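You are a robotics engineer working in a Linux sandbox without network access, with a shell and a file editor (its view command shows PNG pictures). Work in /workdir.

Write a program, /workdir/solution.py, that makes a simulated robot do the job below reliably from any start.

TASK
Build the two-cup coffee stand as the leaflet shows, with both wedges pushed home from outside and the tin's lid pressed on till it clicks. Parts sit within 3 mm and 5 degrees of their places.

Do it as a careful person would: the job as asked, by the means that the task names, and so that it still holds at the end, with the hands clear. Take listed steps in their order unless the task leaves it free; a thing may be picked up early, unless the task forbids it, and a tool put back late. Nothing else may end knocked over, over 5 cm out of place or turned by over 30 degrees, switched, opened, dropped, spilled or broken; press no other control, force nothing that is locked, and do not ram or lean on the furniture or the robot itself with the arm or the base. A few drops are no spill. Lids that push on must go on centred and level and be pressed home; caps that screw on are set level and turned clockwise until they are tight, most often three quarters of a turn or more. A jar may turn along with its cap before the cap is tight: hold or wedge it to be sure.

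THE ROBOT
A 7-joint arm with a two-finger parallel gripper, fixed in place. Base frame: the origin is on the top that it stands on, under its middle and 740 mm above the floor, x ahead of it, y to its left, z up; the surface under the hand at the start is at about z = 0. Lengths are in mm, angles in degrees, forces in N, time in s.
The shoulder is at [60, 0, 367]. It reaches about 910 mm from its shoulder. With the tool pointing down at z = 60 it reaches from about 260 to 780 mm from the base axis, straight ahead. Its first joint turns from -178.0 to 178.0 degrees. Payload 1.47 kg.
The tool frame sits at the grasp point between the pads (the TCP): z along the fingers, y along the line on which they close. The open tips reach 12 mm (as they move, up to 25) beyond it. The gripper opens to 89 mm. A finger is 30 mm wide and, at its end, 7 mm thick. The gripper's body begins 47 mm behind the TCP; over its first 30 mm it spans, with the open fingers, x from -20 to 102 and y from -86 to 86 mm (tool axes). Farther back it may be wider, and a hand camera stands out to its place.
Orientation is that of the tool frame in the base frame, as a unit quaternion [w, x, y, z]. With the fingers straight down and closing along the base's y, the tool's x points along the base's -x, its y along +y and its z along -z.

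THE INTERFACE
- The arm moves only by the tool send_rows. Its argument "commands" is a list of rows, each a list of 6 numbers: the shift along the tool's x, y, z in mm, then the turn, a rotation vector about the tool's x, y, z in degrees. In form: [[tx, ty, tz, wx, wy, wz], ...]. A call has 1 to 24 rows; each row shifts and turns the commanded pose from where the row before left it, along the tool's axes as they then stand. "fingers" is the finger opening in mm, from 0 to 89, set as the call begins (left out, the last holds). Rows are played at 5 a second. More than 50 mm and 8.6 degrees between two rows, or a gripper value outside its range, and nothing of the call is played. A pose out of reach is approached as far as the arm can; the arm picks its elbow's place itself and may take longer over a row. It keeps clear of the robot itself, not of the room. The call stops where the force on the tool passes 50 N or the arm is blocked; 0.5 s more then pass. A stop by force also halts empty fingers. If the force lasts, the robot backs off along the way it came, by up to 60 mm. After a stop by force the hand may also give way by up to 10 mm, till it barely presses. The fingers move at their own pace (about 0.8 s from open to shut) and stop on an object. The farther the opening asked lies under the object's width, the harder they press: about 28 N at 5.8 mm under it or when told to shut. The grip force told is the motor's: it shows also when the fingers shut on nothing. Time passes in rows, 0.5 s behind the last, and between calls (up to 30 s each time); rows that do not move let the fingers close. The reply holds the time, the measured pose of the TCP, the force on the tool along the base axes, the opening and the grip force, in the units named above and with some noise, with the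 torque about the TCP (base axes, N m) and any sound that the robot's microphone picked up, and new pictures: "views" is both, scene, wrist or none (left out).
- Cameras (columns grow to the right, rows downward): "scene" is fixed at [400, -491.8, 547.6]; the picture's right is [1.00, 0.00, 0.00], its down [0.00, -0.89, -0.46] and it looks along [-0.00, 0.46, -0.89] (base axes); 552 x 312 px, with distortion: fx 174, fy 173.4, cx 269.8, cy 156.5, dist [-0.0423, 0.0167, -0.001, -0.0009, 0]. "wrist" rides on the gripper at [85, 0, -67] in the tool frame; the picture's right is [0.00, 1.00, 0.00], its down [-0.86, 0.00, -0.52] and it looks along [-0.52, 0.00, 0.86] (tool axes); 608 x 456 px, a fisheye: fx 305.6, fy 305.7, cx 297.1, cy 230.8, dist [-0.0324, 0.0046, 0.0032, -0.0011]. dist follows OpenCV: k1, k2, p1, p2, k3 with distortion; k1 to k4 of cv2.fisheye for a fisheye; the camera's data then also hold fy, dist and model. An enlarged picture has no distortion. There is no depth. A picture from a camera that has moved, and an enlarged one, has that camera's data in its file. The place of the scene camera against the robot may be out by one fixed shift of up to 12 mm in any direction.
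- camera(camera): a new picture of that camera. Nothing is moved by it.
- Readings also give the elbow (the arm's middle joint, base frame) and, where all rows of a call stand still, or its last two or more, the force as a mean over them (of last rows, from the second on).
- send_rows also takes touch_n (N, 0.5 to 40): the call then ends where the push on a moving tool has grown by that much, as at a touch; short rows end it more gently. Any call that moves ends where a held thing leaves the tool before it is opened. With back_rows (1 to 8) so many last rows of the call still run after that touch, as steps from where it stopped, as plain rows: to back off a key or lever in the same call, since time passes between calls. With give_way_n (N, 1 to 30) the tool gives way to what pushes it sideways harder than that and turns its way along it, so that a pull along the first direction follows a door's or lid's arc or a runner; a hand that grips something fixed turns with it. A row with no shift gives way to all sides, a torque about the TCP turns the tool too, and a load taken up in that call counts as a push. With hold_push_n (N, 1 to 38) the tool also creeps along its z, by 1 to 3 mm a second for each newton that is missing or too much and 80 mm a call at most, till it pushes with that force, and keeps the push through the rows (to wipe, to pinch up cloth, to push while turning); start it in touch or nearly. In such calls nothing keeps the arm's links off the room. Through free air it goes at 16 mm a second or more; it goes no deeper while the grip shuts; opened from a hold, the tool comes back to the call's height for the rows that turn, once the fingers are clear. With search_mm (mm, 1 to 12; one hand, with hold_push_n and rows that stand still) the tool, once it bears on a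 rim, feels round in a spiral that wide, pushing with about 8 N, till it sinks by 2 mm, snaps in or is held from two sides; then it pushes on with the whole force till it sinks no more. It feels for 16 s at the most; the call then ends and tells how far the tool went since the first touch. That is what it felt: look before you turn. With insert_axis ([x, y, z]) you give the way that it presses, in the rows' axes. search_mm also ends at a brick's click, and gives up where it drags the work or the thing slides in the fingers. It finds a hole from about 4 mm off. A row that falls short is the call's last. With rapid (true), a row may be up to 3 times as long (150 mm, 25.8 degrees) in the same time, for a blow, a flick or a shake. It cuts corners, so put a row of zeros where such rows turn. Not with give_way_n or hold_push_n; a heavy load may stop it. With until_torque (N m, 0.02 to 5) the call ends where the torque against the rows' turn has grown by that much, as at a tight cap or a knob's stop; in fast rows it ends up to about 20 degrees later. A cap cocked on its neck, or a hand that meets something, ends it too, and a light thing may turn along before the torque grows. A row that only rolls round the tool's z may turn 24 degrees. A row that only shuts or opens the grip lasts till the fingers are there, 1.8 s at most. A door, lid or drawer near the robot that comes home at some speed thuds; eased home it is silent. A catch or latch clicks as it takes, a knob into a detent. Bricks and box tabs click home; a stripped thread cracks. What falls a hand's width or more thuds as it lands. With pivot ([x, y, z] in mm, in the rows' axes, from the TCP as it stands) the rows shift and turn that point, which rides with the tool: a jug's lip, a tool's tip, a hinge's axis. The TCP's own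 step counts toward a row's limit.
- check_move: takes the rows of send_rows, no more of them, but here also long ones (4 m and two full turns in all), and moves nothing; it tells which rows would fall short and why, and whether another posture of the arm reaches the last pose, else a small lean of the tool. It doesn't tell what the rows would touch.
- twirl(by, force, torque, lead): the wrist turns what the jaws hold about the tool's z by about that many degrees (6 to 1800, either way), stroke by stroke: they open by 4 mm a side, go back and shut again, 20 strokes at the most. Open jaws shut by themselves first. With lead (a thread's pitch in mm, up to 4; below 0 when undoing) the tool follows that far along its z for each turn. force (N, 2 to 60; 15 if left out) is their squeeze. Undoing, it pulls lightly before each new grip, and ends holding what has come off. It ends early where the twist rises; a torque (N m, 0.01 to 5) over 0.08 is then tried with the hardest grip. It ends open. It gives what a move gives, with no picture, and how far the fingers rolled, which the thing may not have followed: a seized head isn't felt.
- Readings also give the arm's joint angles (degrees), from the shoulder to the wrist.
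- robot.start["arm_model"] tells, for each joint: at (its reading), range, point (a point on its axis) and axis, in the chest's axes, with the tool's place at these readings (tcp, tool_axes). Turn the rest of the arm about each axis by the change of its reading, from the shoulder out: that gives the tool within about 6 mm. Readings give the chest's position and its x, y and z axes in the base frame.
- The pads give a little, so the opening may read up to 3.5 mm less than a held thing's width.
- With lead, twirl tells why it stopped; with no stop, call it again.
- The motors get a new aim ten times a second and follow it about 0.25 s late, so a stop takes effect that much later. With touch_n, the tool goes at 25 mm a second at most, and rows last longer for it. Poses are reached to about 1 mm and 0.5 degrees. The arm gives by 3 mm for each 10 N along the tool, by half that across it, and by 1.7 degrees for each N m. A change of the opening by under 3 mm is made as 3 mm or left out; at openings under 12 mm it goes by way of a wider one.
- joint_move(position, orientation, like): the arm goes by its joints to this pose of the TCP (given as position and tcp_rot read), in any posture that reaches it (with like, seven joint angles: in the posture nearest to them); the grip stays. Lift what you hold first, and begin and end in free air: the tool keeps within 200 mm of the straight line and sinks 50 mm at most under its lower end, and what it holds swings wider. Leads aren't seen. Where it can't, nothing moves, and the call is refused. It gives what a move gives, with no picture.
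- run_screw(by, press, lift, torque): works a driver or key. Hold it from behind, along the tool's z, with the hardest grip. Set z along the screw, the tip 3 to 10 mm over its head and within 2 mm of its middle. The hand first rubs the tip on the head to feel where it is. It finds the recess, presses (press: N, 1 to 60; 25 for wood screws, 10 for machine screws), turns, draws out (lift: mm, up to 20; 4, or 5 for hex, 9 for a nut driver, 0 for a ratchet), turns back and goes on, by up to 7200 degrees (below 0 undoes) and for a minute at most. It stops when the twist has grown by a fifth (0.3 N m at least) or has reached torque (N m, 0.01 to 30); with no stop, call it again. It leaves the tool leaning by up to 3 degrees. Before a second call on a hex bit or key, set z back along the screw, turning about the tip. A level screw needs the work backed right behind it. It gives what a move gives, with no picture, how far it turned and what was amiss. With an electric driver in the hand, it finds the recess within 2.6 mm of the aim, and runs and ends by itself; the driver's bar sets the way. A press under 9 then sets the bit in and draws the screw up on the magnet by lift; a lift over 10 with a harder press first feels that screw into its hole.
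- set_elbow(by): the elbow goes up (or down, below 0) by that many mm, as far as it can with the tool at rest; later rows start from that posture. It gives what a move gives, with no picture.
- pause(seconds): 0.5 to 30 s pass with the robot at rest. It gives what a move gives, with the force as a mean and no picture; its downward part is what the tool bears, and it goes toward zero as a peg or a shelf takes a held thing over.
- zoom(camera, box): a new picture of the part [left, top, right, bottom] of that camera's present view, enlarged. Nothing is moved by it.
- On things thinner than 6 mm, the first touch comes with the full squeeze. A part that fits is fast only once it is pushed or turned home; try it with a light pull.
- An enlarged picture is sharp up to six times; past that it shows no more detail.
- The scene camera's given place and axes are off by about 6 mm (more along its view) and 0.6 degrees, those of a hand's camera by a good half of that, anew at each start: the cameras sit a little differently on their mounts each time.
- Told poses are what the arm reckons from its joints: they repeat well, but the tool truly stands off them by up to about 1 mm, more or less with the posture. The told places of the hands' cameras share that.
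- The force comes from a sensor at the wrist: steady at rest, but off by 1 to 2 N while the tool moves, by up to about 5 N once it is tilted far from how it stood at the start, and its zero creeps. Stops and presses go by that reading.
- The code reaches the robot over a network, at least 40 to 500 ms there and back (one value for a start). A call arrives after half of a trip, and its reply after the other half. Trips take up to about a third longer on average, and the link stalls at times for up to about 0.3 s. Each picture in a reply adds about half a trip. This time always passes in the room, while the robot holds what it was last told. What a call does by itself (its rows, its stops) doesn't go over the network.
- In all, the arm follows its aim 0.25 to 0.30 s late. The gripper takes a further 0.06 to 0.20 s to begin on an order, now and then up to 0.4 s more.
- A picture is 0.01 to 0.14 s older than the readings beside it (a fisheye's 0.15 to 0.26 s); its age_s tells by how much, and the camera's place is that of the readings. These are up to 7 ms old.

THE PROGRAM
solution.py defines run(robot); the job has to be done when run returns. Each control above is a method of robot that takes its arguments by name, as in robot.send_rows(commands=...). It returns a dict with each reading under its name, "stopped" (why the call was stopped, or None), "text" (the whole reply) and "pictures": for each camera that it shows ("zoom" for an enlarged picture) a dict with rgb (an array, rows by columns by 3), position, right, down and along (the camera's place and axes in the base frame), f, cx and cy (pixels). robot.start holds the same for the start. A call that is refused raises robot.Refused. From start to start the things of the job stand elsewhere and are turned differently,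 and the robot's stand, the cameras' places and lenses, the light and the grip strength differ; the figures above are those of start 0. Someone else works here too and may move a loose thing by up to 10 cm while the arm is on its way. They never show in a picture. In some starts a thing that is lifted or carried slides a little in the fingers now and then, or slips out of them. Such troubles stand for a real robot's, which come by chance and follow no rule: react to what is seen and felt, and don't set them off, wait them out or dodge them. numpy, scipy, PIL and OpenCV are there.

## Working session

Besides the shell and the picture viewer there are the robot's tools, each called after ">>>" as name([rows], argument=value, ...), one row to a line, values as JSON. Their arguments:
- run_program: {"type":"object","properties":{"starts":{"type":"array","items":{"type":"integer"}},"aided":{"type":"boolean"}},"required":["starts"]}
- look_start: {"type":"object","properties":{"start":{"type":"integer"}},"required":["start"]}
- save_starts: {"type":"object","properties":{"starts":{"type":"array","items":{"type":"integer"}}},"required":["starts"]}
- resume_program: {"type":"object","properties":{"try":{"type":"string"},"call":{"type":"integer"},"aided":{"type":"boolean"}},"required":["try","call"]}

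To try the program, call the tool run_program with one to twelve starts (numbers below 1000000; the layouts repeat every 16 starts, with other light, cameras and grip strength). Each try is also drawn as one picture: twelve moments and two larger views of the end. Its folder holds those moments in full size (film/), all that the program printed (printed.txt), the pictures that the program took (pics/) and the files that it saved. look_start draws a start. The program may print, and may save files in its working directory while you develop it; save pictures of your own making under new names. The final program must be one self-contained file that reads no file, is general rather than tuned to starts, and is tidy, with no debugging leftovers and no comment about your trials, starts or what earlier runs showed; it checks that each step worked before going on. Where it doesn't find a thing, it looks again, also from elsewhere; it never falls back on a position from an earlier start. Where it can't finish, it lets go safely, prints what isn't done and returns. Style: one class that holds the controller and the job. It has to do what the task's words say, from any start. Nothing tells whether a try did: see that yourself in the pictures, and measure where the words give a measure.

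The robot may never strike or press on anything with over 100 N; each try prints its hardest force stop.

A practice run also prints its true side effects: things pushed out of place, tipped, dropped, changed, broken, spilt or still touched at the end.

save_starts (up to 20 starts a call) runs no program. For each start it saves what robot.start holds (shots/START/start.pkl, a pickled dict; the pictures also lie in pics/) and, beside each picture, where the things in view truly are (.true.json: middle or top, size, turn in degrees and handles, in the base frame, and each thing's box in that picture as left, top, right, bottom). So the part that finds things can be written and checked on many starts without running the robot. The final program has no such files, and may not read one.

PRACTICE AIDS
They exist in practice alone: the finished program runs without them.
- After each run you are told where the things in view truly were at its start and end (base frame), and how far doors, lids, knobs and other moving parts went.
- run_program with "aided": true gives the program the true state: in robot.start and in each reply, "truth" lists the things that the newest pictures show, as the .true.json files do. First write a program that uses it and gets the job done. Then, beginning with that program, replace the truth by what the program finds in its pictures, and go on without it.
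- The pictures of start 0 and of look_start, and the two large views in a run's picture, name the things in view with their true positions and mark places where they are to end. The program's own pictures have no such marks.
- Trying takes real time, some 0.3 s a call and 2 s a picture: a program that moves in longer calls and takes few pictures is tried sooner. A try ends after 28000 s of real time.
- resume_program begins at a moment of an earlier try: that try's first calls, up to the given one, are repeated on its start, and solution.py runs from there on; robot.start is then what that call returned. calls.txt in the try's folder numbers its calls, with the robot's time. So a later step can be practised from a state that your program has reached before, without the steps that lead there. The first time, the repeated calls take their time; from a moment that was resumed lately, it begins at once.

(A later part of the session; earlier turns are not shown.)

>>> run_program(starts=[71,72,73,74,75,76,77,85])

```text
start 71: the program ran to its end; ended at 1243 s after 844 calls; force stops 0; side effects: none; picture: runs/068_start71/film.png
truly, at the start (base frame, mm): drip dish middle [317.0, -505.0, 8.0], turned -87.0 degrees; enamel cup middle [171.0, -470.0, 29.0], turned -78.0 degrees; stand upright middle [440.0, 195.0, 116.0], turned -90.0 degrees; locking wedge middle [158.0, -212.0, 12.0], turned -89.0 degrees; brass collar middle [226.0, -627.0, 11.0], turned -115.0 degrees; flannel coffee sock middle [433.0, -542.0, 72.0], turned -90.0 degrees; drip dish middle [322.0, -629.0, 8.0], turned -82.0 degrees; enamel cup middle [122.0, -613.0, 29.0], turned -84.0 degrees; stand upright middle [440.0, 130.0, 116.0], turned -90.0 degrees; locking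 wedge middle [188.0, -171.0, 12.0], turned 90.0 degrees; brass collar middle [309.0, -738.0, 11.0], turned -63.0 degrees; flannel coffee sock middle [433.0, -628.0, 72.0], turned -90.0 degrees; name rail middle [375.0, 95.0, 36.0], turned -90.0 degrees; stand top board middle [220.0, 80.0, 7.0], turned -107.0 degrees; painted crest middle [445.0, 55.0, 42.0], turned -90.0 degrees; wooden coffee scoop middle [448.0, -17.0, 62.0], turned -90.0 degrees
truly, at the end (base frame, mm): stand upright middle [337.0, -115.0, 120.0], turned -90.0 degrees; locking wedge middle [328.0, -314.0, 215.0], turned 90.0 degrees; brass collar middle [297.0, -171.0, 200.0], turned -115.0 degrees; flannel coffee sock middle [270.0, -171.0, 173.0], turned -90.0 degrees; drip dish middle [297.0, -260.0, 32.0], turned -52.0 degrees; enamel cup middle [285.0, -260.0, 57.0], turned -91.0 degrees; stand upright middle [337.0, -315.0, 120.0], turned -90.0 degrees; locking wedge middle [328.0, -116.0, 215.0], turned -90.0 degrees; brass collar middle [297.0, -261.0, 200.0], turned -38.0 degrees; flannel coffee sock middle [270.0, -261.0, 173.0], turned -90.0 degrees; stand top board middle [312.0, -215.0, 195.0], turned -90.0 degrees; painted crest middle [350.0, -216.0, 220.0], turned -90.0 degrees; wooden coffee scoop middle [357.0, -377.0, 66.0], turned -90.0 degrees; small coffee tin middle [291.0, -377.0, 51.0], turned -69.0 degrees; coffee tin lid middle [291.0, -377.0, 90.0], turned -45.0 degrees; coffee stand base middle [315.0, -250.0, 14.0], turned -90.0 degrees

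start 72: the program ran to its end; ended at 1818 s after 938 calls; force stops 0; side effects: none; picture: runs/068_start72/film.png
truly, at the start (base frame, mm): drip dish middle [292.0, -500.0, 8.0], turned -86.0 degrees; enamel cup middle [141.0, -500.0, 29.0], turned -102.0 degrees; stand upright middle [440.0, 195.0, 116.0], turned -90.0 degrees; locking wedge middle [189.0, -60.0, 12.0], turned -67.0 degrees; brass collar middle [203.0, -713.0, 11.0], turned -114.0 degrees; flannel coffee sock middle [434.0, -542.0, 72.0], turned -90.0 degrees; drip dish middle [317.0, -592.0, 8.0], turned -86.0 degrees; enamel cup middle [127.0, -603.0, 29.0], turned -98.0 degrees; stand upright middle [440.0, 130.0, 116.0], turned -90.0 degrees; locking wedge middle [192.0, -181.0, 12.0], turned 76.0 degrees; brass collar middle [323.0, -685.0, 11.0], turned -112.0 degrees; flannel coffee sock middle [434.0, -628.0, 72.0], turned -90.0 degrees; name rail middle [375.0, 95.0, 36.0], turned -90.0 degrees; stand top board middle [255.0, 139.0, 7.0], turned -100.0 degrees; painted crest middle [445.0, 55.0, 42.0], turned -90.0 degrees; wooden coffee scoop middle [448.0, -17.0, 62.0], turned -90.0 degrees
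truly, at the end (base frame, mm): drip dish middle [298.0, -170.0, 32.0], turned -59.0 degrees; enamel cup middle [286.0, -170.0, 57.0], turned -90.0 degrees; stand upright middle [337.0, -115.0, 120.0], turned -90.0 degrees; locking wedge middle [328.0, -314.0, 215.0], turned 90.0 degrees; brass collar middle [298.0, -260.0, 200.0], turned -89.0 degrees; flannel coffee sock middle [270.0, -170.0, 173.0], turned -90.0 degrees; drip dish middle [298.0, -260.0, 32.0], turned -85.0 degrees; enamel cup middle [286.0, -261.0, 57.0], turned -90.0 degrees; stand upright middle [337.0, -315.0, 120.0], turned -90.0 degrees; locking wedge middle [328.0, -116.0, 215.0], turned -90.0 degrees; brass collar middle [298.0, -171.0, 200.0], turned 67.0 degrees; flannel coffee sock middle [270.0, -260.0, 173.0], turned -90.0 degrees; name rail middle [354.0, -215.0, 164.0], turned -90.0 degrees; stand top board middle [313.0, -215.0, 195.0], turned -90.0 degrees; painted crest middle [352.0, -216.0, 220.0], turned -90.0 degrees; wooden coffee scoop middle [358.0, -376.0, 66.0], turned -90.0 degrees
trouble 703 the collar slipped out of the fingers

start 73: the program ran to its end; ended at 1654 s after 1026 calls; force stops 0; side effects: none; picture: runs/068_start73/film.png
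truly, at the start (base frame, mm): drip dish middle [327.0, -492.0, 8.0], turned -86.0 degrees; enamel cup middle [109.0, -482.0, 29.0], turned -58.0 degrees; stand upright middle [440.0, 195.0, 116.0], turned -90.0 degrees; locking wedge middle [197.0, -127.0, 12.0], turned -120.0 degrees; brass collar middle [214.0, -732.0, 11.0], turned -74.0 degrees; flannel coffee sock middle [433.0, -542.0, 72.0], turned -90.0 degrees; drip dish middle [302.0, -595.0, 8.0], turned -59.0 degrees; enamel cup middle [161.0, -575.0, 29.0], turned -85.0 degrees; stand upright middle [440.0, 130.0, 116.0], turned -90.0 degrees; locking wedge middle [188.0, -285.0, 12.0], turned 89.0 degrees; brass collar middle [321.0, -719.0, 11.0], turned -97.0 degrees; flannel coffee sock middle [433.0, -628.0, 72.0], turned -90.0 degrees; name rail middle [375.0, 95.0, 36.0], turned -90.0 degrees; stand top board middle [220.0, 111.0, 7.0], turned -72.0 degrees; painted crest middle [445.0, 55.0, 42.0], turned -90.0 degrees; wooden coffee scoop middle [448.0, -17.0, 62.0], turned -90.0 degrees
truly, at the end (base frame, mm): stand upright middle [337.0, -115.0, 120.0], turned -90.0 degrees; locking wedge middle [328.0, -115.0, 215.0], turned -90.0 degrees; brass collar middle [299.0, -261.0, 200.0], turned 45.0 degrees; flannel coffee sock middle [271.0, -171.0, 173.0], turned -90.0 degrees; drip dish middle [298.0, -260.0, 32.0], turned -60.0 degrees; enamel cup middle [286.0, -261.0, 57.0], turned -90.0 degrees; stand upright middle [337.0, -315.0, 120.0], turned -90.0 degrees; locking wedge middle [328.0, -315.0, 215.0], turned 90.0 degrees; brass collar middle [298.0, -170.0, 200.0], turned 9.0 degrees; flannel coffee sock middle [272.0, -261.0, 173.0], turned -90.0 degrees; name rail middle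 [354.0, -215.0, 164.0], turned -90.0 degrees; stand top board middle [313.0, -215.0, 195.0], turned -90.0 degrees; painted crest middle [351.0, -216.0, 220.0], turned -90.0 degrees; wooden coffee scoop middle [358.0, -376.0, 66.0], turned -90.0 degrees; small coffee tin middle [292.0, -376.0, 51.0], turned -112.0 degrees; coffee tin lid middle [292.0, -376.0, 90.0], turned -67.0 degrees

start 74: the program ran to its end; ended at 1341 s after 820 calls; force stops 0; side effects: none; picture: runs/068_start74/film.png
truly, at the start (base frame, mm): drip dish middle [293.0, -472.0, 8.0], turned -100.0 degrees; enamel cup middle [169.0, -500.0, 29.0], turned -80.0 degrees; stand upright middle [440.0, 195.0, 116.0], turned -90.0 degrees; locking wedge middle [132.0, -154.0, 12.0], turned -68.0 degrees; brass collar middle [184.0, -715.0, 11.0], turned -68.0 degrees; flannel coffee sock middle [433.0, -542.0, 72.0], turned -90.0 degrees; drip dish middle [286.0, -611.0, 8.0], turned -87.0 degrees; enamel cup middle [126.0, -614.0, 29.0], turned -60.0 degrees; stand upright middle [440.0, 130.0, 116.0], turned -90.0 degrees; locking wedge middle [203.0, -187.0, 12.0], turned 73.0 degrees; brass collar middle [353.0, -721.0, 11.0], turned -104.0 degrees; flannel coffee sock middle [433.0, -628.0, 72.0], turned -90.0 degrees; name rail middle [375.0, 95.0, 36.0], turned -90.0 degrees; stand top board middle [250.0, 107.0, 7.0], turned -79.0 degrees; painted crest middle [445.0, 55.0, 42.0], turned -90.0 degrees; wooden coffee scoop middle [448.0, -17.0, 62.0], turned -90.0 degrees
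truly, at the end (base frame, mm): stand upright middle [337.0, -115.0, 120.0], turned -90.0 degrees; locking wedge middle [328.0, -314.0, 215.0], turned 90.0 degrees; brass collar middle [298.0, -260.0, 200.0], turned 53.0 degrees; flannel coffee sock middle [272.0, -171.0, 173.0], turned -90.0 degrees; drip dish middle [298.0, -260.0, 32.0], turned -89.0 degrees; enamel cup middle [286.0, -261.0, 57.0], turned -90.0 degrees; stand upright middle [337.0, -315.0, 120.0], turned -90.0 degrees; locking wedge middle [328.0, -116.0, 215.0], turned -90.0 degrees; brass collar middle [298.0, -171.0, 200.0], turned 15.0 degrees; flannel coffee sock middle [272.0, -261.0, 173.0], turned -90.0 degrees; stand top board middle [313.0, -215.0, 195.0], turned -90.0 degrees; painted crest middle [351.0, -215.0, 220.0], turned -89.0 degrees; wooden coffee scoop middle [358.0, -376.0, 66.0], turned -90.0 degrees; small coffee tin middle [292.0, -377.0, 51.0], turned -113.0 degrees; coffee tin lid middle [292.0, -377.0, 90.0], turned 12.0 degrees; coffee stand base middle [315.0, -250.0, 14.0], turned -90.0 degrees

start 75: the program ran to its end; ended at 1352 s after 899 calls; force stops 0; side effects: none; picture: runs/068_start75/film.png
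truly, at the start (base frame, mm): drip dish middle [299.0, -488.0, 8.0], turned -70.0 degrees; enamel cup middle [168.0, -510.0, 29.0], turned -67.0 degrees; stand upright middle [440.0, 195.0, 116.0], turned -90.0 degrees; locking wedge middle [143.0, -185.0, 12.0], turned -66.0 degrees; brass collar middle [161.0, -698.0, 11.0], turned -104.0 degrees; flannel coffee sock middle [433.0, -542.0, 72.0], turned -90.0 degrees; drip dish middle [279.0, -605.0, 8.0], turned -84.0 degrees; enamel cup middle [173.0, -605.0, 29.0], turned -110.0 degrees; stand upright middle [440.0, 130.0, 116.0], turned -90.0 degrees; locking wedge middle [205.0, -206.0, 12.0], turned 88.0 degrees; brass collar middle [311.0, -707.0, 11.0], turned -97.0 degrees; flannel coffee sock middle [433.0, -628.0, 72.0], turned -90.0 degrees; name rail middle [375.0, 95.0, 36.0], turned -90.0 degrees; stand top board middle [247.0, 101.0, 7.0], turned -83.0 degrees; painted crest middle [445.0, 55.0, 42.0], turned -90.0 degrees; wooden coffee scoop middle [448.0, -17.0, 62.0], turned -90.0 degrees
truly, at the end (base frame, mm): drip dish middle [297.0, -170.0, 32.0], turned -73.0 degrees; enamel cup middle [286.0, -170.0, 57.0], turned -90.0 degrees; stand upright middle [337.0, -115.0, 120.0], turned -90.0 degrees; locking wedge middle [328.0, -314.0, 215.0], turned 90.0 degrees; brass collar middle [297.0, -261.0, 200.0], turned -134.0 degrees; flannel coffee sock middle [271.0, -171.0, 173.0], turned -90.0 degrees; drip dish middle [297.0, -260.0, 32.0], turned -56.0 degrees; enamel cup middle [285.0, -260.0, 57.0], turned -91.0 degrees; stand upright middle [337.0, -315.0, 120.0], turned -90.0 degrees; locking wedge middle [328.0, -116.0, 215.0], turned -91.0 degrees; brass collar middle [297.0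, -170.0, 200.0], turned -66.0 degrees; flannel coffee sock middle [270.0, -261.0, 173.0], turned -90.0 degrees; stand top board middle [313.0, -215.0, 195.0], turned -90.0 degrees; painted crest middle [351.0, -215.0, 220.0], turned -90.0 degrees; wooden coffee scoop middle [357.0, -376.0, 66.0], turned -90.0 degrees; small coffee tin middle [292.0, -377.0, 51.0], turned -86.0 degrees

start 76: the program ran to its end; ended at 1183 s after 821 calls; force stops 0; side effects: none; picture: runs/068_start76/film.png
truly, at the start (base frame, mm): drip dish middle [322.0, -479.0, 8.0], turned -87.0 degrees; enamel cup middle [193.0, -511.0, 29.0], turned -76.0 degrees; stand upright middle [440.0, 195.0, 116.0], turned -90.0 degrees; locking wedge middle [117.0, -148.0, 12.0], turned -112.0 degrees; brass collar middle [104.0, -691.0, 11.0], turned -70.0 degrees; flannel coffee sock middle [433.0, -542.0, 72.0], turned -90.0 degrees; drip dish middle [295.0, -574.0, 8.0], turned -100.0 degrees; enamel cup middle [148.0, -596.0, 29.0], turned -89.0 degrees; stand upright middle [440.0, 130.0, 116.0], turned -90.0 degrees; locking wedge middle [183.0, -200.0, 12.0], turned 107.0 degrees; brass collar middle [251.0, -705.0, 11.0], turned -112.0 degrees; flannel coffee sock middle [433.0, -628.0, 72.0], turned -90.0 degrees; name rail middle [375.0, 95.0, 36.0], turned -90.0 degrees; stand top board middle [219.0, 123.0, 7.0], turned -108.0 degrees; painted crest middle [445.0, 55.0, 42.0], turned -90.0 degrees; wooden coffee scoop middle [448.0, -17.0, 62.0], turned -90.0 degrees
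truly, at the end (base frame, mm): stand upright middle [337.0, -115.0, 120.0], turned -90.0 degrees; locking wedge middle [328.0, -116.0, 215.0], turned -90.0 degrees; brass collar middle [298.0, -261.0, 200.0], turned 15.0 degrees; flannel coffee sock middle [270.0, -171.0, 173.0], turned -91.0 degrees; drip dish middle [298.0, -261.0, 32.0], turned -102.0 degrees; enamel cup middle [286.0, -260.0, 57.0], turned -90.0 degrees; stand upright middle [337.0, -315.0, 120.0], turned -91.0 degrees; locking wedge middle [328.0, -314.0, 215.0], turned 89.0 degrees; brass collar middle [298.0, -170.0, 200.0], turned 35.0 degrees; flannel coffee sock middle [271.0, -261.0, 173.0], turned -90.0 degrees; name rail middle [353.0, -215.0, 164.0], turned -90.0 degrees; stand top board middle [313.0, -215.0, 195.0], turned -90.0 degrees; painted crest middle [351.0, -215.0, 220.0], turned -90.0 degrees; wooden coffee scoop middle [358.0, -376.0, 66.0], turned -90.0 degrees; small coffee tin middle [291.0, -377.0, 51.0], turned -96.0 degrees; coffee tin lid middle [291.0, -377.0, 90.0], turned -53.0 degrees

start 77: the program ran to its end; ended at 1652 s after 928 calls; force stops 0; side effects: none; picture: runs/068_start77/film.png
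truly, at the start (base frame, mm): drip dish middle [320.0, -499.0, 8.0], turned -95.0 degrees; enamel cup middle [223.0, -474.0, 29.0], turned -101.0 degrees; stand upright middle [440.0, 195.0, 116.0], turned -90.0 degrees; locking wedge middle [177.0, -135.0, 12.0], turned -83.0 degrees; brass collar middle [109.0, -639.0, 11.0], turned -112.0 degrees; flannel coffee sock middle [433.0, -542.0, 72.0], turned -90.0 degrees; drip dish middle [290.0, -591.0, 8.0], turned -95.0 degrees; enamel cup middle [108.0, -494.0, 29.0], turned -117.0 degrees; stand upright middle [440.0, 130.0, 116.0], turned -90.0 degrees; locking wedge middle [146.0, -215.0, 12.0], turned 93.0 degrees; brass collar middle [204.0, -707.0, 11.0], turned -73.0 degrees; flannel coffee sock middle [433.0, -628.0, 72.0], turned -90.0 degrees; name rail middle [375.0, 95.0, 36.0], turned -90.0 degrees; stand top board middle [216.0, 112.0, 7.0], turned -98.0 degrees; painted crest middle [445.0, 55.0, 42.0], turned -90.0 degrees; wooden coffee scoop middle [448.0, -17.0, 62.0], turned -90.0 degrees
truly, at the end (base frame, mm): stand upright middle [337.0, -115.0, 120.0], turned -90.0 degrees; locking wedge middle [328.0, -314.0, 215.0], turned 90.0 degrees; brass collar middle [298.0, -171.0, 200.0], turned -83.0 degrees; flannel coffee sock middle [270.0, -171.0, 173.0], turned -90.0 degrees; stand upright middle [337.0, -315.0, 120.0], turned -90.0 degrees; locking wedge middle [328.0, -116.0, 215.0], turned -90.0 degrees; brass collar middle [298.0, -261.0, 200.0], turned -44.0 degrees; flannel coffee sock middle [270.0, -260.0, 173.0], turned -90.0 degrees; stand top board middle [313.0, -215.0, 195.0], turned -90.0 degrees; painted crest middle [351.0, -216.0, 220.0], turned -90.0 degrees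; wooden coffee scoop middle [357.0, -376.0, 66.0], turned -90.0 degrees; small coffee tin middle [291.0, -377.0, 51.0], turned -140.0 degrees; coffee tin lid middle [291.0, -377.0, 90.0], turned -38.0 degrees; coffee stand base middle [315.0, -250.0, 14.0], turned -90.0 degrees
trouble 148 the wedge slipped out of the fingers
trouble 306 the tin slipped out of the fingers

start 85: the program ran to its end; ended at 4216 s after 2755 calls; force stops 1, the hardest at 50 N; side effects: none; picture: runs/068_start85/film.png
truly, at the start (base frame, mm): drip dish middle [314.0, -381.0, 8.0], turned -102.0 degrees; enamel cup middle [172.0, -382.0, 29.0], turned -75.0 degrees; stand upright middle [440.0, 295.0, 116.0], turned -90.0 degrees; locking wedge middle [181.0, -31.0, 12.0], turned -86.0 degrees; brass collar middle [229.0, -626.0, 11.0], turned -103.0 degrees; flannel coffee sock middle [434.0, -442.0, 72.0], turned -90.0 degrees; drip dish middle [279.0, -478.0, 8.0], turned -88.0 degrees; enamel cup middle [129.0, -475.0, 29.0], turned -102.0 degrees; stand upright middle [440.0, 230.0, 116.0], turned -90.0 degrees; locking wedge middle [219.0, -174.0, 12.0], turned 89.0 degrees; brass collar middle [330.0, -613.0, 11.0], turned -111.0 degrees; flannel coffee sock middle [434.0, -528.0, 72.0], turned -90.0 degrees; name rail middle [375.0, 195.0, 36.0], turned -90.0 degrees; stand top board middle [217.0, 198.0, 7.0], turned -115.0 degrees; painted crest middle [445.0, 155.0, 42.0], turned -90.0 degrees; wooden coffee scoop middle [448.0, 83.0, 62.0], turned -90.0 degrees
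truly, at the end (base frame, mm): enamel cup middle [286.0, -69.0, 57.0], turned -90.0 degrees; stand upright middle [338.0, -15.0, 120.0], turned -89.0 degrees; locking wedge middle [328.0, -214.0, 215.0], turned 92.0 degrees; brass collar middle [323.0, -159.0, 213.0], turned 17.0 degrees; flannel coffee sock middle [271.0, -72.0, 173.0], turned -90.0 degrees; drip dish middle [297.0, -160.0, 32.0], turned -90.0 degrees; enamel cup middle [287.0, -160.0, 57.0], turned -91.0 degrees; stand upright middle [338.0, -215.0, 120.0], turned -89.0 degrees; locking wedge middle [328.0, -16.0, 215.0], turned -88.0 degrees; brass collar middle [299.0, -70.0, 201.0], turned -44.0 degrees; flannel coffee sock middle [461.0, -556.0, 57.0], turned -112.0 degrees; name rail middle [354.0, -115.0, 164.0], turned -90.0 degrees; stand top board middle [313.0, -115.0, 195.0], turned -90.0 degrees; painted crest middle [235.0, -514.0, 3.0], turned -169.0 degrees; wooden coffee scoop middle [358.0, -276.0, 66.0], turned -90.0 degrees; small coffee tin middle [292.0, -277.0, 51.0], turned -75.0 degrees
trouble 536 the board slipped out of the fingers
trouble 916 the sock does not go in
trouble 990 the sock does not go in
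trouble 1064 the sock does not go in
trouble 1138 the sock does not go in
trouble 1212 the sock does not go in
gave up sock the sock does not go in
trouble 2340 the crest could not be taken
trouble 2489 a move ended early: stopped in row 7: the arm was blocked (hand on som
trouble 2505 a move ended early: stopped in row 7: the arm was blocked (hand on som
FAILED at 19 2755 RuntimeError('the crest does not stay in its place')
```

```bash
cd /workdir; cat tmp/sec.sh; ls runs/068_start85 | head -30; grep -n "STEP\|REFUSED\|TROUBLE" runs/068_start85/log.txt | cut -c1-200 | head -80
```

```text
sec () 
{ 
    awk -v a="== $3 " -v b="== $(($3+1)) " 'index($0,a)==1{p=1} index($0,b)==1{p=0} p' runs/0$1_start$2/log.txt | sed 's/stopped in row \([0-9]*\): the force on the tool changed by as much as was asked; th\?/TOUCH\1/; s/ q\[[^]]*\]//; s/ | t: .*//; s/  */ /g; s/send_ //' | grep -v "^Trying again" | cut -c1-${5:-170} | head -${4:-30}
}
calls.txt
f017full parts rack.jpg
f017full parts rack.pkl
f018full sock rack.jpg
f018full sock rack.pkl
f019board.jpg
f019board.pkl
f020lid.jpg
f020lid.pkl
f021tin.jpg
f021tin.pkl
f022cup.jpg
f022cup.pkl
f023cup.jpg
f023cup.pkl
f024dish.jpg
f024dish.pkl
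f025dish.jpg
f025dish.pkl
f026collar.jpg
f026collar.pkl
f027collar.jpg
f027collar.pkl
f028wedge.jpg
f028wedge.pkl
f029wedge.jpg
f029wedge.pkl
f030dish.jpg
f030dish.pkl
f031dish.jpg
192:TROUBLE 536 774.4 the board slipped out of the fingers | t: 774.4 position: [217.8, 237.2, 188.6] tcp_rot: [-0.002, 0.975, -0.221, 0.002] force: [0.3, 0.6, 0.2] moment: [-0.07, 0.09, 0.0] gripper_
357:TROUBLE 916 1316.3 the sock does not go in | t: 1316.3 position: [239.3, -161.5, 236.9] tcp_rot: [-0.003, 1.0, -0.001, 0.0] force: [0.5, 1.0, 2.1] moment: [-0.11, 0.09, 0.01] gripper_width: 11.2 f
382:TROUBLE 990 1398.8 the sock does not go in | t: 1398.8 position: [239.7, -162.0, 308.6] tcp_rot: [0.0, 1.0, 0.002, -0.001] force: [0.7, 0.7, 2.1] moment: [-0.04, 0.15, 0.01] gripper_width: 11.5 fi
407:TROUBLE 1064 1481.5 the sock does not go in | t: 1481.5 position: [238.7, -161.7, 303.8] tcp_rot: [-0.001, 1.0, 0.0, -0.004] force: [1.1, 0.3, 2.2] moment: [-0.01, 0.18, 0.0] gripper_width: 11.2 f
431:TROUBLE 1138 1563.9 the sock does not go in | t: 1563.9 position: [238.7, -161.1, 300.6] tcp_rot: [-0.002, 1.0, 0.001, -0.014] force: [0.7, 0.6, 2.3] moment: [0.01, 0.18, 0.04] gripper_width: 11.2
455:TROUBLE 1212 1646.5 the sock does not go in | t: 1646.5 position: [238.5, -161.3, 295.7] tcp_rot: [-0.002, 1.0, 0.002, -0.016] force: [1.0, -0.6, 2.5] moment: [0.0, 0.21, 0.0] gripper_width: 11.5 
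991:TROUBLE 2340 3496.1 the crest could not be taken | t: 3496.1 position: [380.8, -432.4, 289.6] tcp_rot: [0.104, 0.868, -0.439, 0.207] force: [1.8, -0.2, 0.7] moment: [0.13, 0.28, -0.1] gripper_widt
1145:TROUBLE 2489 3746.6 a move ended early: stopped in row 7: the arm was blocked (hand on something outside); the commanded pose is now the measured one | t: 3746.6 position: [334.9, -447.9, 135.9] 
1165:TROUBLE 2505 3770.1 a move ended early: stopped in row 7: the arm was blocked (hand on something outside); the commanded pose is now the measured one | t: 3770.1 position: [341.5, -447.1, 143.8] 
1265:   REFUSED joint_move it found no way there; nothing moved [ 241. -538.  217.] [-89.  61.   0.  53.  41. 108.  44.]
```

```bash
cd /workdir; cat src/d_job.py
```

```text
    # ------------------------------------------------------------ planning

    def hover(self, T):
        """The pose from which the hand comes down to T."""
        return self.within_reach(T @ pose(z=-85))

    def grip_room(self, grip, T, others, opening=None):
        """The room that the hand has at the tool pose T and on its way there; below 0 where it cannot get there."""
        opened, shut = hand_shape(opening or grip.opening), hand_shape(grip.width)
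        if lowest(shut, T) < 1 or apply(T, opened.pieces[-3])[:, 2].min() < 8:
            return -1
        room = self.room(opened, T, others)
        if room < 0 or self.posture(T) is None or self.posture(T @ pose(z=-25)) is None:
            return -1
        hover = self.hover(T)
        if hover is None:
            return -1
        for shape, at in [(shut, T), (opened, T @ pose(z=-25))] + [(opened, raised(hover, by)) for by in (0, 70, 140)]:
            if room > 0:
                room = self.room(shape, at, others, room)
        return room

    def strain(self, T):
        """A cost for a wrist that is wound far round."""
        joints = self.posture(T)
        return np.inf if joints is None else max(0, abs(joints[6]) - 60) / 25

    def spin_for(self, part, grip):
        """The turn about its own axis that a part is best put in with, or None if the hand has no room there."""
        options, seat, fit = [], self.base.T @ part.place, FITS[part.kind]
        for spin in SPINS.get(part.kind, (0,)):
            T = raised(seat, grip.drop) @ pose(yaw=spin) @ grip.T
            over = raised(T, fit.depth + 45)
            if part.kind == "wedge":
                T, over = shifted(T, -14 * seat[:3, 0]), shifted(over, -46 * seat[:3, 0])
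            room = self.grip_room(grip, T, self.others(part), grip.width + 6)
            if room > 0.3 and self.posture(over) is not None:
                if not spin and part.kind not in ROUND:
                    return 0
                options.append((self.strain(T) - min(room, 12), spin))
        return min(options)[1] if options else None

    def choose_grip(self, part, others, refused=()):
        """The best grip, if any, for a part among others; its spin is None if the part has to be set down again."""
        best, least = None, np.inf
        for grip in chain(grips_for(part.kind, part.T), top_grips(part.shape, part.T)):
            if grip.cost >= least:
                break
            if grip.number in refused or not fits_round(part.kind, grip):
                continue
            T = part.T @ grip.T
            room = self.grip_room(grip, T, others)
            if room < 1 and grip.opening > grip.width + 7:
                grip.opening, grip.cost = grip.width + 7, grip.cost + 80
                room = self.grip_room(grip, T, others)
            if room < 1:
                continue
            cost, grip.spin = grip.cost + 2 * max(0, 10 - room) + self.strain(T), None
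            if cost < least and grip.final and part.place is not None:
                grip.spin = self.spin_for(part, grip)
                cost += 30 if grip.spin is None else 25 * (grip.spin != 0 and part.kind in FRONTED)
            if cost < least and grip.spin is None:
                cost += abs(grip.lean) / 4 if grip.drags else way_down(part.shape, part.T, grip)[1]
            if cost < least:
                best, least = grip, cost
        return best

    def final_grips(self, part, T):
        """The grips that take a part which lies like T straight to its place."""
        return [grip for grip in grips_for(part.kind, T)
                if grip.final and (not grip.lean or tilt_of(T) > 45) and fits_round(part.kind, grip)
                and (part.place is None or part.kind in ROUND or self.spin_for(part, grip) is not None)]

    @staticmethod
    def righting_grips(part, T):
        """Some grips with which a part that lies like T can be set down more upright."""
        grips = (grip for grip in grips_for(part.kind, T) if tilt_of(T) > 45 and fits_round(part.kind, grip)
                 and way_down(part.shape, T, grip)[1] < tilt_of(T) - 45)
        return list(islice(grips, 10))

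    def with_stand(self, part):
        """The other things, and those that the finished stand will add."""
        return self.others(part) + [self.thing(kind, self.base.T @ place) for kind, place in STEPS]

    @staticmethod
    def spots(area, near, inner=230, step=20):
        """Points of an area of the table that are within easy reach, the nearest to a point first."""
        spots = grid(range(-300, 700, step), range(-800, 800, step), 0)
        reach = norm((spots - SHOULDER)[:, :2], axis=1)
        spots = spots[(depth_outside(spots, area) < 0) & (reach > inner) & (reach < 620), :2]
        return spots[np.argsort(norm(spots - near[:2], axis=1))]

    def free_spot(self, part, grip, origin):
        """A pose on the table, near the origin, where this grip can put a part and a better one can take it."""
        others, crowd = self.others(part), self.with_stand(part)
        attitude, _, rest = way_down(part.shape, origin, grip)
        betters = self.final_grips(part, rest) + self.righting_grips(part, rest)
        for area, inner, wanted in ((self.field, 400, 45), (self.field, 400, 25), (self.field, 400, 12),
                                    (self.table, 230, 25), (self.table, 230, 5)):
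            for spot in self.spots(area, origin[:3, 3], inner):
                for turn in sorted(range(-150, 181, 30), key=abs):
                    T, lying = pose(*spot, 0, turn) @ attitude, pose(*spot, 0, turn) @ rest
                    if self.room(part.shape, T, crowd, wanted) < wanted:
                        if part.shape.radius > 60:
                            continue
                        break
                    if self.grip_room(grip, T @ grip.T, others) > min(wanted, 10) - 2 and (not betters or any(
                            self.grip_room(better, lying @ better.T, crowd) > min(wanted, 20) - 2
                            for better in betters)):
                        return T
        raise RuntimeError(f"there is no free spot for the {part.kind}")

    def drag_spot(self, part, grip, origin):
        """A pose on the table to which a part can be dragged with this grip, and where a better grip has room."""
        others, middle, hand = self.others(part), apply(origin, part.shape.middle), hand_shape(grip.width)
        betters = self.final_grips(part, origin)
        if tilt_of(origin) > 10:
            betters = [any_grip for any_grip in grips_for(part.kind, origin)
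                       if abs(any_grip.lean) < 15 and fits_round(part.kind, any_grip)]
        for wanted in (18, 10, 3):
            for spot in self.spots(self.table, middle, 230, 10)[:400]:
                T = shifted(origin, [*(spot - middle[:2]), 0])
                way = [(between(origin, T, share), share ** 2 * wanted) for share in (1, 0.6, 0.3)]
                nearer = shifted(T, [*6 * unit(SHOULDER[:2] - spot), 0])
                if (all(self.room(part.shape, at, others) > need for at, need in way)
                        and all(self.room(hand, at @ grip.T, others) > 0 for at, _ in way)
                        and self.grip_room(grip, T @ grip.T, others) > 2
                        and any(self.grip_room(better, T @ better.T, others) > min(wanted, 10)
                                and self.posture(nearer @ better.T) is not None for better in betters)):
                    return T
        raise RuntimeError(f"there is no free spot for the {part.kind}")

    # ------------------------------------------------------------ taking

    def pick(self, part):
        """Takes a part and lifts it clear."""
        refused, just_found = set(), False
        for _ in range(8):
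            grip, planned = self.choose_grip(part, self.others(part), refused), part.T
            if grip is None:
                self.make_room(part)
                continue
            self.fingers(grip.opening)
            self.travel(self.hover(part.T @ grip.T))
            reach = 25 if part.kind == "board" else 8
            seen = self.measure(part, self.close_up(part, reach + 6), reach, TURNS.get(part.kind, (0,)))
            if not (seen or just_found):
                self.find_again(part, apply(part.T, part.shape.middle))
                just_found = apart(part.shape, part.T, planned) < 4
                continue
            if apart(part.shape, part.T, planned) > 6:
                continue
            hover, T = self.aim, part.T @ grip.T
            if not self.feasible(rows_along(hover, T @ pose(z=-25), 20) + rows_along(T @ pose(z=-25), T, 13)):
                refused.add(grip.number)
                continue
            there = self.move(T @ pose(z=-25), touch=4) and self.move(T, touch=4)
            if there and self.grasp(part, grip, just_found):
                if not grip.drags:
                    self.lift(part)
                return
            self.fingers(grip.opening)
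            self.move(T @ pose(z=min(-25, (inv(T) @ self.aim)[2, 3])))
            self.move(hover)
            self.look_round(part)
            just_found = apart(part.shape, part.T, planned) < 4
            if just_found and not there:
                refused.add(grip.number)
        raise RuntimeError(f"the {part.kind} could not be taken")

    def make_room(self, part):
        """Sets aside the nearest of the loose parts that leave the hand no room to take a part."""
        others = sorted(self.others(part), key=lambda other: norm((other.T - part.T)[:3, 3]))
        loose = [other for other in others if other.kind in LOOSE[1:] and other.place is None][:3]
        if self.choose_grip(part, [other for other in others if not any(other is one for one in loose)]):
            for other in loose:
                if self.choose_grip(other, self.others(other)):
                    self.persist(other, self.set_aside)
                    return
        raise RuntimeError(f"the hand has no room to take the {part.kind}")

    def look_round(self, part):
        """Measures a part and its loose neighbours anew."""
        near = apply(part.T, part.shape.middle)
        self.find_again(part, near)
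        for other in self.others(part):
            middle = apply(other.T, other.shape.middle)
            if other.kind in LOOSE and other.seat is None and norm(middle - near) < 160 and not self.confirm(other):
                self.find_again(other, middle)

    def grasp(self, part, grip, just_found):
        """Shuts the fingers on the part if it is still between them."""
        planned = part.T
        seen = self.measure(part, self.close_up(part), spread=(1, 1, 0, 0, 0, 1), least=0.33)
        if not (seen or just_found) or apart(part.shape, part.T, planned) > 2.5:
            return False
        firm = grip.drags in (None, "pinched")
        self.fingers(0 if firm else grip.width + 1.5)
        if not grip.width - 5.5 < self.width < grip.width + 2.5:
            return False
        in_hand = inv(self.tool) @ part.T
        in_hand[1, 3] -= (in_hand @ grip.T)[1, 3]
        in_hand = in_hand @ grip.aligned
        self.held, part.seat = Record(part=part, T=in_hand, width=firm * self.width, grip=grip, origin=part.T), None
        return True

    def lift(self, part):
        """Draws the held part out of where it stands, and backs away along the fingers."""
        in_slot = lowest(part.shape, part.T) > 2
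        self.go(raised(self.aim, FITS[part.kind].depth + 10) if in_slot else self.aim @ pose(z=-25), touch=20, pace=8)
        self.go(self.within_reach(self.aim @ pose(z=-60)), pace=25)

    def measure_held(self):
        """Measures how the part sits in the fingers, where it may have slid or swung; gives how well it showed."""
        part, grip = self.held.part, self.held.grip
        view = self.close_up(part, 20)
        expected, pads = view.tool @ self.held.T, view.tool @ pose(z=tip_reach(grip.width) - 8, roll=90)
        part.T, best = self.fit(part, expected, [view], pads, (0.5, 0.5, 0.3, 0.2, 0.3, 0.3))
        first = best
        if best < 0.85:
            seeds = [turned(expected, pads, turn) for turn in (1.5, -1.5, *range(-21, 22, 3)) if turn]
            seeds += [expected @ pose(yaw=turn) for turn in range(-16, 17, 4) if turn and part.kind == "cup"]
            slid, swung = self.search(part, [view], [expected], pads, 25), self.search(part, [view], seeds, pads, 16)
            for start in slid + swung[:12]:
                T, score = self.fit(part, start, [view], pads, (1, 1, 0.3, 0.2, 0.3, 0.7))
                change = T @ inv(expected)
                slide = apply(change, pads[:3, 3]) - pads[:3, 3]
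                score -= 0.04 + 0.008 * (norm([*slide[:2], max(0, slide[2])]) + norm(untwist(change)[3:]))
                if score > max(best, 0.35):
                    part.T, best = T, score
        self.last_fit = Record(T=part.T, share=best, first=first, view=view, expected=expected, pads=pads)
        self.held.T = inv(view.tool) @ part.T
        return best

    def over_bare_table(self, goal):
        """The tool's pose, moved sideways till the camera has nothing but the table behind the held part."""
        part, others = self.held.part, self.others(self.held.part)
        eye, middle = apply(goal, self.mount[:3, 3]), apply(goal @ self.held.T, part.shape.middle)
        behind = eye + (middle - eye) * eye[2] / max(eye[2] - middle[2], 1)
        for wanted in (60, 40, 25):
            for spot in self.spots(self.table, behind):
                T = shifted(goal, np.r_[spot, 0] - behind * [1, 1, 0])
                if (self.room(SHAPES["dish"], pose(*spot), others, wanted) >= wanted and self.posture(T) is not None
                        and self.room(hand_shape(40), T, others) > 20 < self.room(part.shape, T @ self.held.T, others)):
                    return T
        return goal

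    def release(self):
        """Lets go, at first so little that the part comes to rest between the pads, and takes the hand back."""
        grip, self.held = self.held.grip, None
        self.send([[0.0] * 6] * 6, fingers=min(89, self.width + 3.1))
        self.fingers(grip.width + 7)
        self.go(self.aim @ pose(z=-25), pace=12)
        self.fingers(grip.opening)
        self.go(self.within_reach(self.aim @ pose(z=-55)))

    def fetch(self, part):
        """Brings the held part to a free spot, and sets it down more upright if it had fallen over."""
        origin, grip = self.held.origin, self.held.grip
        if grip.drags:
            self.drag(part, (self.drag_spot(part, grip, origin) - origin)[:3, 3])
        else:
            spot = self.free_spot(part, grip, origin)
            self.travel(self.hover(spot @ inv(self.held.T)))
            self.measure_held()
            self.go(spot @ inv(self.held.T) @ pose(z=-25), touch=4)
            self.set_down(spot)
        if tilt_of(origin) > 10:
            self.find_again(part, apply(part.T, part.shape.middle), stood=False)

    def drag(self, part, way):
        """Slides the held part over the table."""
        on_top = self.held.grip.drags == "on top"
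        if on_top:
            self.move(raised(self.aim, -8), touch=3, pace=2)
        self.move(raised(self.aim, -3 if on_top else 3.5))
        start = self.aim
        for share in np.linspace(0.25, 1, 4):
            self.move(shifted(start, share * way), touch=12, pace=3)
        self.move(raised(self.aim, 12 if on_top else -3), pace=5)
        part.T = shifted(self.held.origin, (self.tool - start)[:3, 3] * [1, 1, 0])
        self.release()

    def set_down(self, T):
        """Lowers the held part till it stands at about this pose, and lets go."""
        part, goal = self.held.part, T @ inv(self.held.T)
        if self.move(raised(goal, 5), touch=4):
            self.move(raised(goal, -3), touch=3, pace=1.5)
        part.T = shifted(T, (part.T - T)[:3, 3] * [1, 1, 0])
        self.release()

    # ------------------------------------------------------------ putting in

    def holder(self, kind, place):
        """The thing on the stand that takes a kind at a place."""
        parts = [thing for thing in self.things if thing.kind == HOLDERS.get(kind) and thing.place is not None]
        return min(parts, key=lambda part: norm((part.place - place)[:3, 3]), default=self.base)

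    def seat_of(self, part):
        """Where a part has to go, measured on what it goes into."""
        nominal, holder, was = self.base.T @ part.place, self.holder(part.kind, part.place), self.base.T
        if part.kind in ("rail", "board"):
            return nominal
        view = self.snap(nominal[:3, 3], 85 if holder is self.base else 60)
        if not self.measure(holder, view, spread=(1, 1, 0, 0, 0, 0.1), frame=nominal, least=0.4):
            self.measure(holder, view, reach=8, turns=(0, 1, -1, 2, -2), frame=nominal, least=0.5)
        if holder is self.base:
            self.follow_base(was)
            return self.base.T @ part.place
        seat = holder.T @ inv(holder.place) @ part.place
        if holder.kind in ROUND:
            return shifted(nominal, (seat - nominal)[:3, 3] * ([0.5, 0.5, 1] if part.kind in WITH_PLAY else 1))
        return seat

    def follow_base(self, was):
        """Moves what is built on the base along with it."""
        for part in self.things:
            if part.seat is not None:
                part.T, part.seat = self.base.T @ inv(was) @ part.T, self.base.T @ inv(was) @ part.seat

    def bring(self, over, low):
        """Measures the held part in the fingers and carries it by the pose over to the pose low."""
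        self.travel(over @ inv(self.held.T))
        kind = self.held.part.kind
        if kind == "upright" or self.measure_held() < 0.6:
            self.travel(self.over_bare_table(self.aim))
            if self.measure_held() < 0.25:
                self.held.grip.spin = None
                raise RuntimeError(f"the {kind} has turned in the fingers")
            self.travel(over @ inv(self.held.T))
        self.go(low @ inv(self.held.T), touch=4)

    def put(self, part):
        """Carries the held part to its seat, feels it in and presses it home."""
        fit, spin = FITS[part.kind], pose(yaw=self.held.grip.spin)
        seat = self.base.T @ part.place @ spin
        self.bring(raised(seat, fit.depth + 45), raised(seat, fit.depth + 14))
        seat = self.seat_of(part) @ spin
        self.sounds = []
        self.feel_in(part, seat)
        if part.kind in WITH_PLAY:
            self.move(shifted(self.aim, [*(seat - part.T)[:2, 3], 1.5]))
        self.press(part, seat)
        part.T, part.seat, part.tries = seat, seat, part.tries + 1
        self.release()

    def feel_in(self, part, seat):
        """Lowers the held part; where it catches on a rim, lifts it a little and tries beside that."""
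        fit = FITS[part.kind]
        goal, level, steps = seat @ inv(self.held.T), fit.depth, (9, 6, 4, 2)
        for beside in RAIL_SEARCH if part.kind == "rail" else SEARCH:
            for height in steps:
                self.go(raised(goal, level + height), touch=6)
                miss = apply(seat, [*beside, fit.lead]) - apply(part.T, [0, 0, fit.lead])
                goal = shifted(goal, 0.6 * miss * [1, 1, 0])
            self.move(raised(goal, -2), touch=4, pace=2 if level < 20 else 3.5)
            level, steps = (part.T - seat)[2, 3], (2.5, 1.5)
            if level < fit.inside + self.held.grip.drop:
                return
        raise RuntimeError(f"the {part.kind} does not go in")

    def press(self, part, seat):
        """Presses the held part home; the arm gives way, so it is sent some way deeper than the seat.

        The rail may have slid down in the fingers unseen, and then seems to stop short.
        """
        fit = FITS[part.kind]
        slack = fit.inside if part.kind == "rail" else 3.5 + self.held.grip.drop
        self.move(raised(self.aim, (seat - part.T)[2, 3] - 0.5 * fit.push - 3), touch=fit.push, pace=1 + fit.push / 30)
        if (part.T - seat)[2, 3] > slack or part.kind == "lid" and "snap" not in self.sounds:
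            raise RuntimeError(f"the {part.kind} does not go home")

    def put_wedge(self, part):
        """Slides the held wedge into its hole from outside, as far as it goes freely.

        The uprights sway under the push, so a short way is checked against where the hole then is.
        """
        seat, holder = self.base.T @ part.place, self.holder(part.kind, part.place)
        self.bring(seat @ pose(-46, 0, 50), seat @ pose(-46, 0, 12))
        seat, stood, height = self.seat_of(part), holder.T, 1.2
        for beside in (0, 1.5, -1.5, 3, -3):
            if not self.move(seat @ pose(-43, beside, height) @ inv(self.held.T), touch=4, pace=4):
                height = min(5, (inv(seat) @ part.T)[2, 3] + 1)
            self.move(seat @ pose(-14, beside, height) @ inv(self.held.T), touch=3, pace=2.5)
            entered = (inv(seat) @ part.T)[0, 3] > -27 or (inv(self.seat_of(part)) @ part.T)[0, 3] > -32
            holder.T = stood
            if entered:
                part.seat = seat
                self.release()
                return
            self.move(seat @ pose(-43, beside, height) @ inv(self.held.T), touch=8)
        raise RuntimeError("the wedge does not go in")

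    def squeeze_home(self, part, seat):
        """Squeezes a wedge home against its tenon, since a plain push would slide the whole stand.

        The hand leans, so that the outer finger pushes low on the head while the inner one clears the wedge's tip.
        """
        def astride(opening, lean, slack=0):
            sine, cosine = np.sin(np.radians(lean)), np.cos(np.radians(lean))
            height = max(4, 14 - opening * sine)
            outer_tip = pose(18 + slack - (opening - (23.5 - height) * sine) / cosine, 0, height, pitch=-lean)
            return seat @ outer_tip @ pose(opening / 2) @ attitude @ pose(z=-tip_reach(opening))

        def squeeze(lean, home):
            widths, under = [np.inf] * 3, 7
            while self.width > home + 0.8 and widths[-3] - self.width > 0.7:
                widths.append(self.width)
                goal = astride(max(self.width - 3.5, home), lean)
                self.send(rows_along(self.aim, goal, 40) + [[0.0] * 6], fingers=self.width - under)
                self.aim, under = goal, min(12, under + 2 * (widths[-1] - self.width < 1.5))

        attitude = min(pointing_down(90), pointing_down(-90), key=lambda T: self.strain(raised(seat @ T, 30)))
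        self.fingers(80)
        self.travel(raised(astride(80, 11, 4), 55))
        self.go(astride(80, 11, 4), touch=4)
        self.go(astride(80, 11, 1))
        for _ in range(3):
            squeeze(11, 36.5)
            self.fingers(self.width + 6)
            self.go(astride(self.width, 0, 2))
            squeeze(0, 34)
            self.fingers(0)
            home = self.width < 34.8
            self.fingers(self.width + 12)
            if home:
                break
            self.go(astride(self.width, 11, 2))
        part.T, part.seat, part.tries = seat, seat, part.tries + 1
        self.go(raised(self.aim, 65))

    def seated(self, part):
        """Looks whether a part sits in its seat; more loosely for those that their slots leave no choice."""
        view, turns = self.close_up(part, 12), (0,) if part.kind in ROUND else (0, 4, -4)
        if part.kind == "scoop":
            leans = [part.seat @ pose(pitch=pitch, roll=roll) for pitch in (0, 2, -2, 4, -4) for roll in (0, 3.5, -3.5)]
            part.T = max((self.fit(part, T, [view], part.seat, (0.5, 0.5, 0.5, 2, 2, 2)) for T in leans),
                         key=lambda fit: fit[1] - 0.015 * tilt_of(fit[0]))[0]
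        if not self.measure(part, view, 8, turns, (2, 2, 1, 2, 2, 2)):
            raise RuntimeError(f"the {part.kind} is not seen in its place")
        turn = untwist(inv(part.seat) @ part.T)[3:] if part.kind not in ROUND else tilt_of(part.T)
        facing = part.kind not in FRONTED or abs(yaw_of(inv(self.base.T @ part.place) @ part.seat)) < 10
        slack = 2 if part.kind in ("upright", "rail", "board", "lid") or part.tries > 2 else 1
        self.report(part)
        return facing and apart(part.shape, part.T, part.seat) < 2.5 * slack and norm(turn) < 3.5 * slack

    # ------------------------------------------------------------ the job

    def persist(self, part, attempt):
        """Repeats an attempt on a part till it gives True, and gets over the troubles on the way."""
        troubles, recovered = [], True
        for _ in range(16):
            try:
                if not recovered:
                    self.recover(part, troubles[-1])
                recovered = True
                if attempt(part):
                    return
            except RuntimeError as trouble:
                troubles, recovered = troubles + [trouble], False
                if len(troubles) > 5:
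                    raise
        raise RuntimeError(f"the {part.kind} does not stay in its place")

    def recover(self, part, trouble):
        """Backs away after a trouble, and looks for the part if it is no longer in the hand."""
        print(f"Trying again, since {trouble}.")
        self.aim = lost_at = self.tool
        if self.held and self.held.grip.drags:
            self.release()
        clear = self.within_reach(raised(self.aim, 50))
        if clear is not None:
            self.move(clear, touch=15)
        was = self.base.T
        if self.confirm(self.base) and norm((self.base.T - was)[:3, 3]) + abs(yaw_of(inv(was) @ self.base.T)) > 1.5:
            self.follow_base(was)
        else:
            self.base.T = was
        if not self.held:
            self.find_again(part, apply(lost_at, [0, 0, 30]))

    def advance(self, part):
        """Takes a part a step nearer to its place; True once it is seen to sit there."""
        if not self.held:
            if part.seat is not None and self.seated(part):
                return True
            seat = self.base.T @ part.place if part.seat is None else part.seat
            off = apply(inv(seat), part.T[:3, 3])
            if part.kind == "wedge" and -34 < off[0] < 5 and norm(off[1:]) < 6:
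                self.squeeze_home(part, seat)
                return False
            self.pick(part)
        if self.held.grip.spin is None:
            self.fetch(part)
        elif part.kind == "wedge":
            self.put_wedge(part)
        else:
            self.put(part)
        return False

    def set_aside(self, part):
        """Takes a part to a free spot; True once it stands there."""
        if not self.held:
            self.pick(part)
        self.fetch(part)
        return tilt_of(part.T) < 10

    def clear_away(self, part):
        """Sets a part aside if the growing stand would leave the hand no room to take it; True once it has room."""
        crowd, grips = self.with_stand(part), [] if self.held else self.final_grips(part, part.T)
        return any(self.grip_room(grip, part.T @ grip.T, crowd) > 8 for grip in grips) or self.set_aside(part)

    def verify(self, part):
        """Tells whether a part is still in its place, with any handle to the front, and puts it back if not."""
        was = part.T
        if not self.confirm(part):
            self.find_again(part, apply(was, part.shape.middle))
        askew = part.kind in WITH_PLAY and abs(yaw_of(inv(part.seat) @ part.T)) > 3.5
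        if askew or apart(part.shape, part.T, was) > 4:
            self.persist(part, self.advance)
            return False
        part.T = was
        return True

    def install(self, kind, place):
        """Takes the nearest part of a kind to a place, once that which is to hold it is seen to be there."""
        holder = self.holder(kind, place)
        if holder.kind in ROUND:
            self.verify(holder)
        parts = [thing for thing in self.things if thing.kind == kind and thing.place is None]
        part = min(parts, key=lambda thing: norm((thing.T - self.base.T @ place)[:2, 3]))
        part.place = place
        self.persist(part, self.advance)

    def clear_wedges(self):
        for wedge in [thing for thing in self.things if thing.kind == "wedge"]:
            self.persist(wedge, self.clear_away)

    def review(self, *kinds):
        """Looks once more at parts that only stand in the stand, and again after one had to be put back."""
        parts = [thing for thing in self.things if thing.kind in kinds and thing.seat is not None]
        for _ in range(3):
            if all([self.verify(part) for part in parts]):
                return

    def withdraw(self):
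        """Puts a part that is still held back where it was taken, and lifts the hand well clear."""
        self.aim = self.tool
        try:
            if self.held:
                origin = self.held.origin
                self.travel(raised(origin, FITS[self.held.part.kind].depth + 20) @ inv(self.held.T))
                self.set_down(origin)
        finally:
            self.go(self.within_reach(raised(self.aim, max(0, 380 + self.hang(self.aim) - self.aim[2, 3]))), touch=15)

    def build(self):
        to_do = list(STEPS)
        try:
            self.survey()
            while to_do:
                if len(to_do) == len(STEPS) - 2:
                    self.clear_wedges()
                if to_do[0][0] == "board":
                    self.review("cup")
                self.install(*to_do[0])
                to_do.pop(0)
            self.review("scoop", "lid", "crest", "sock")
        except Exception as trouble:
            print(f"Not done, since {trouble}. Still to put in: {', '.join(kind for kind, _ in to_do) or 'that part'}.")
        try:
            self.withdraw()
        except (RuntimeError, self.robot.Refused) as trouble:
            print(f"The hand stays where it is, since {trouble}.")
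```

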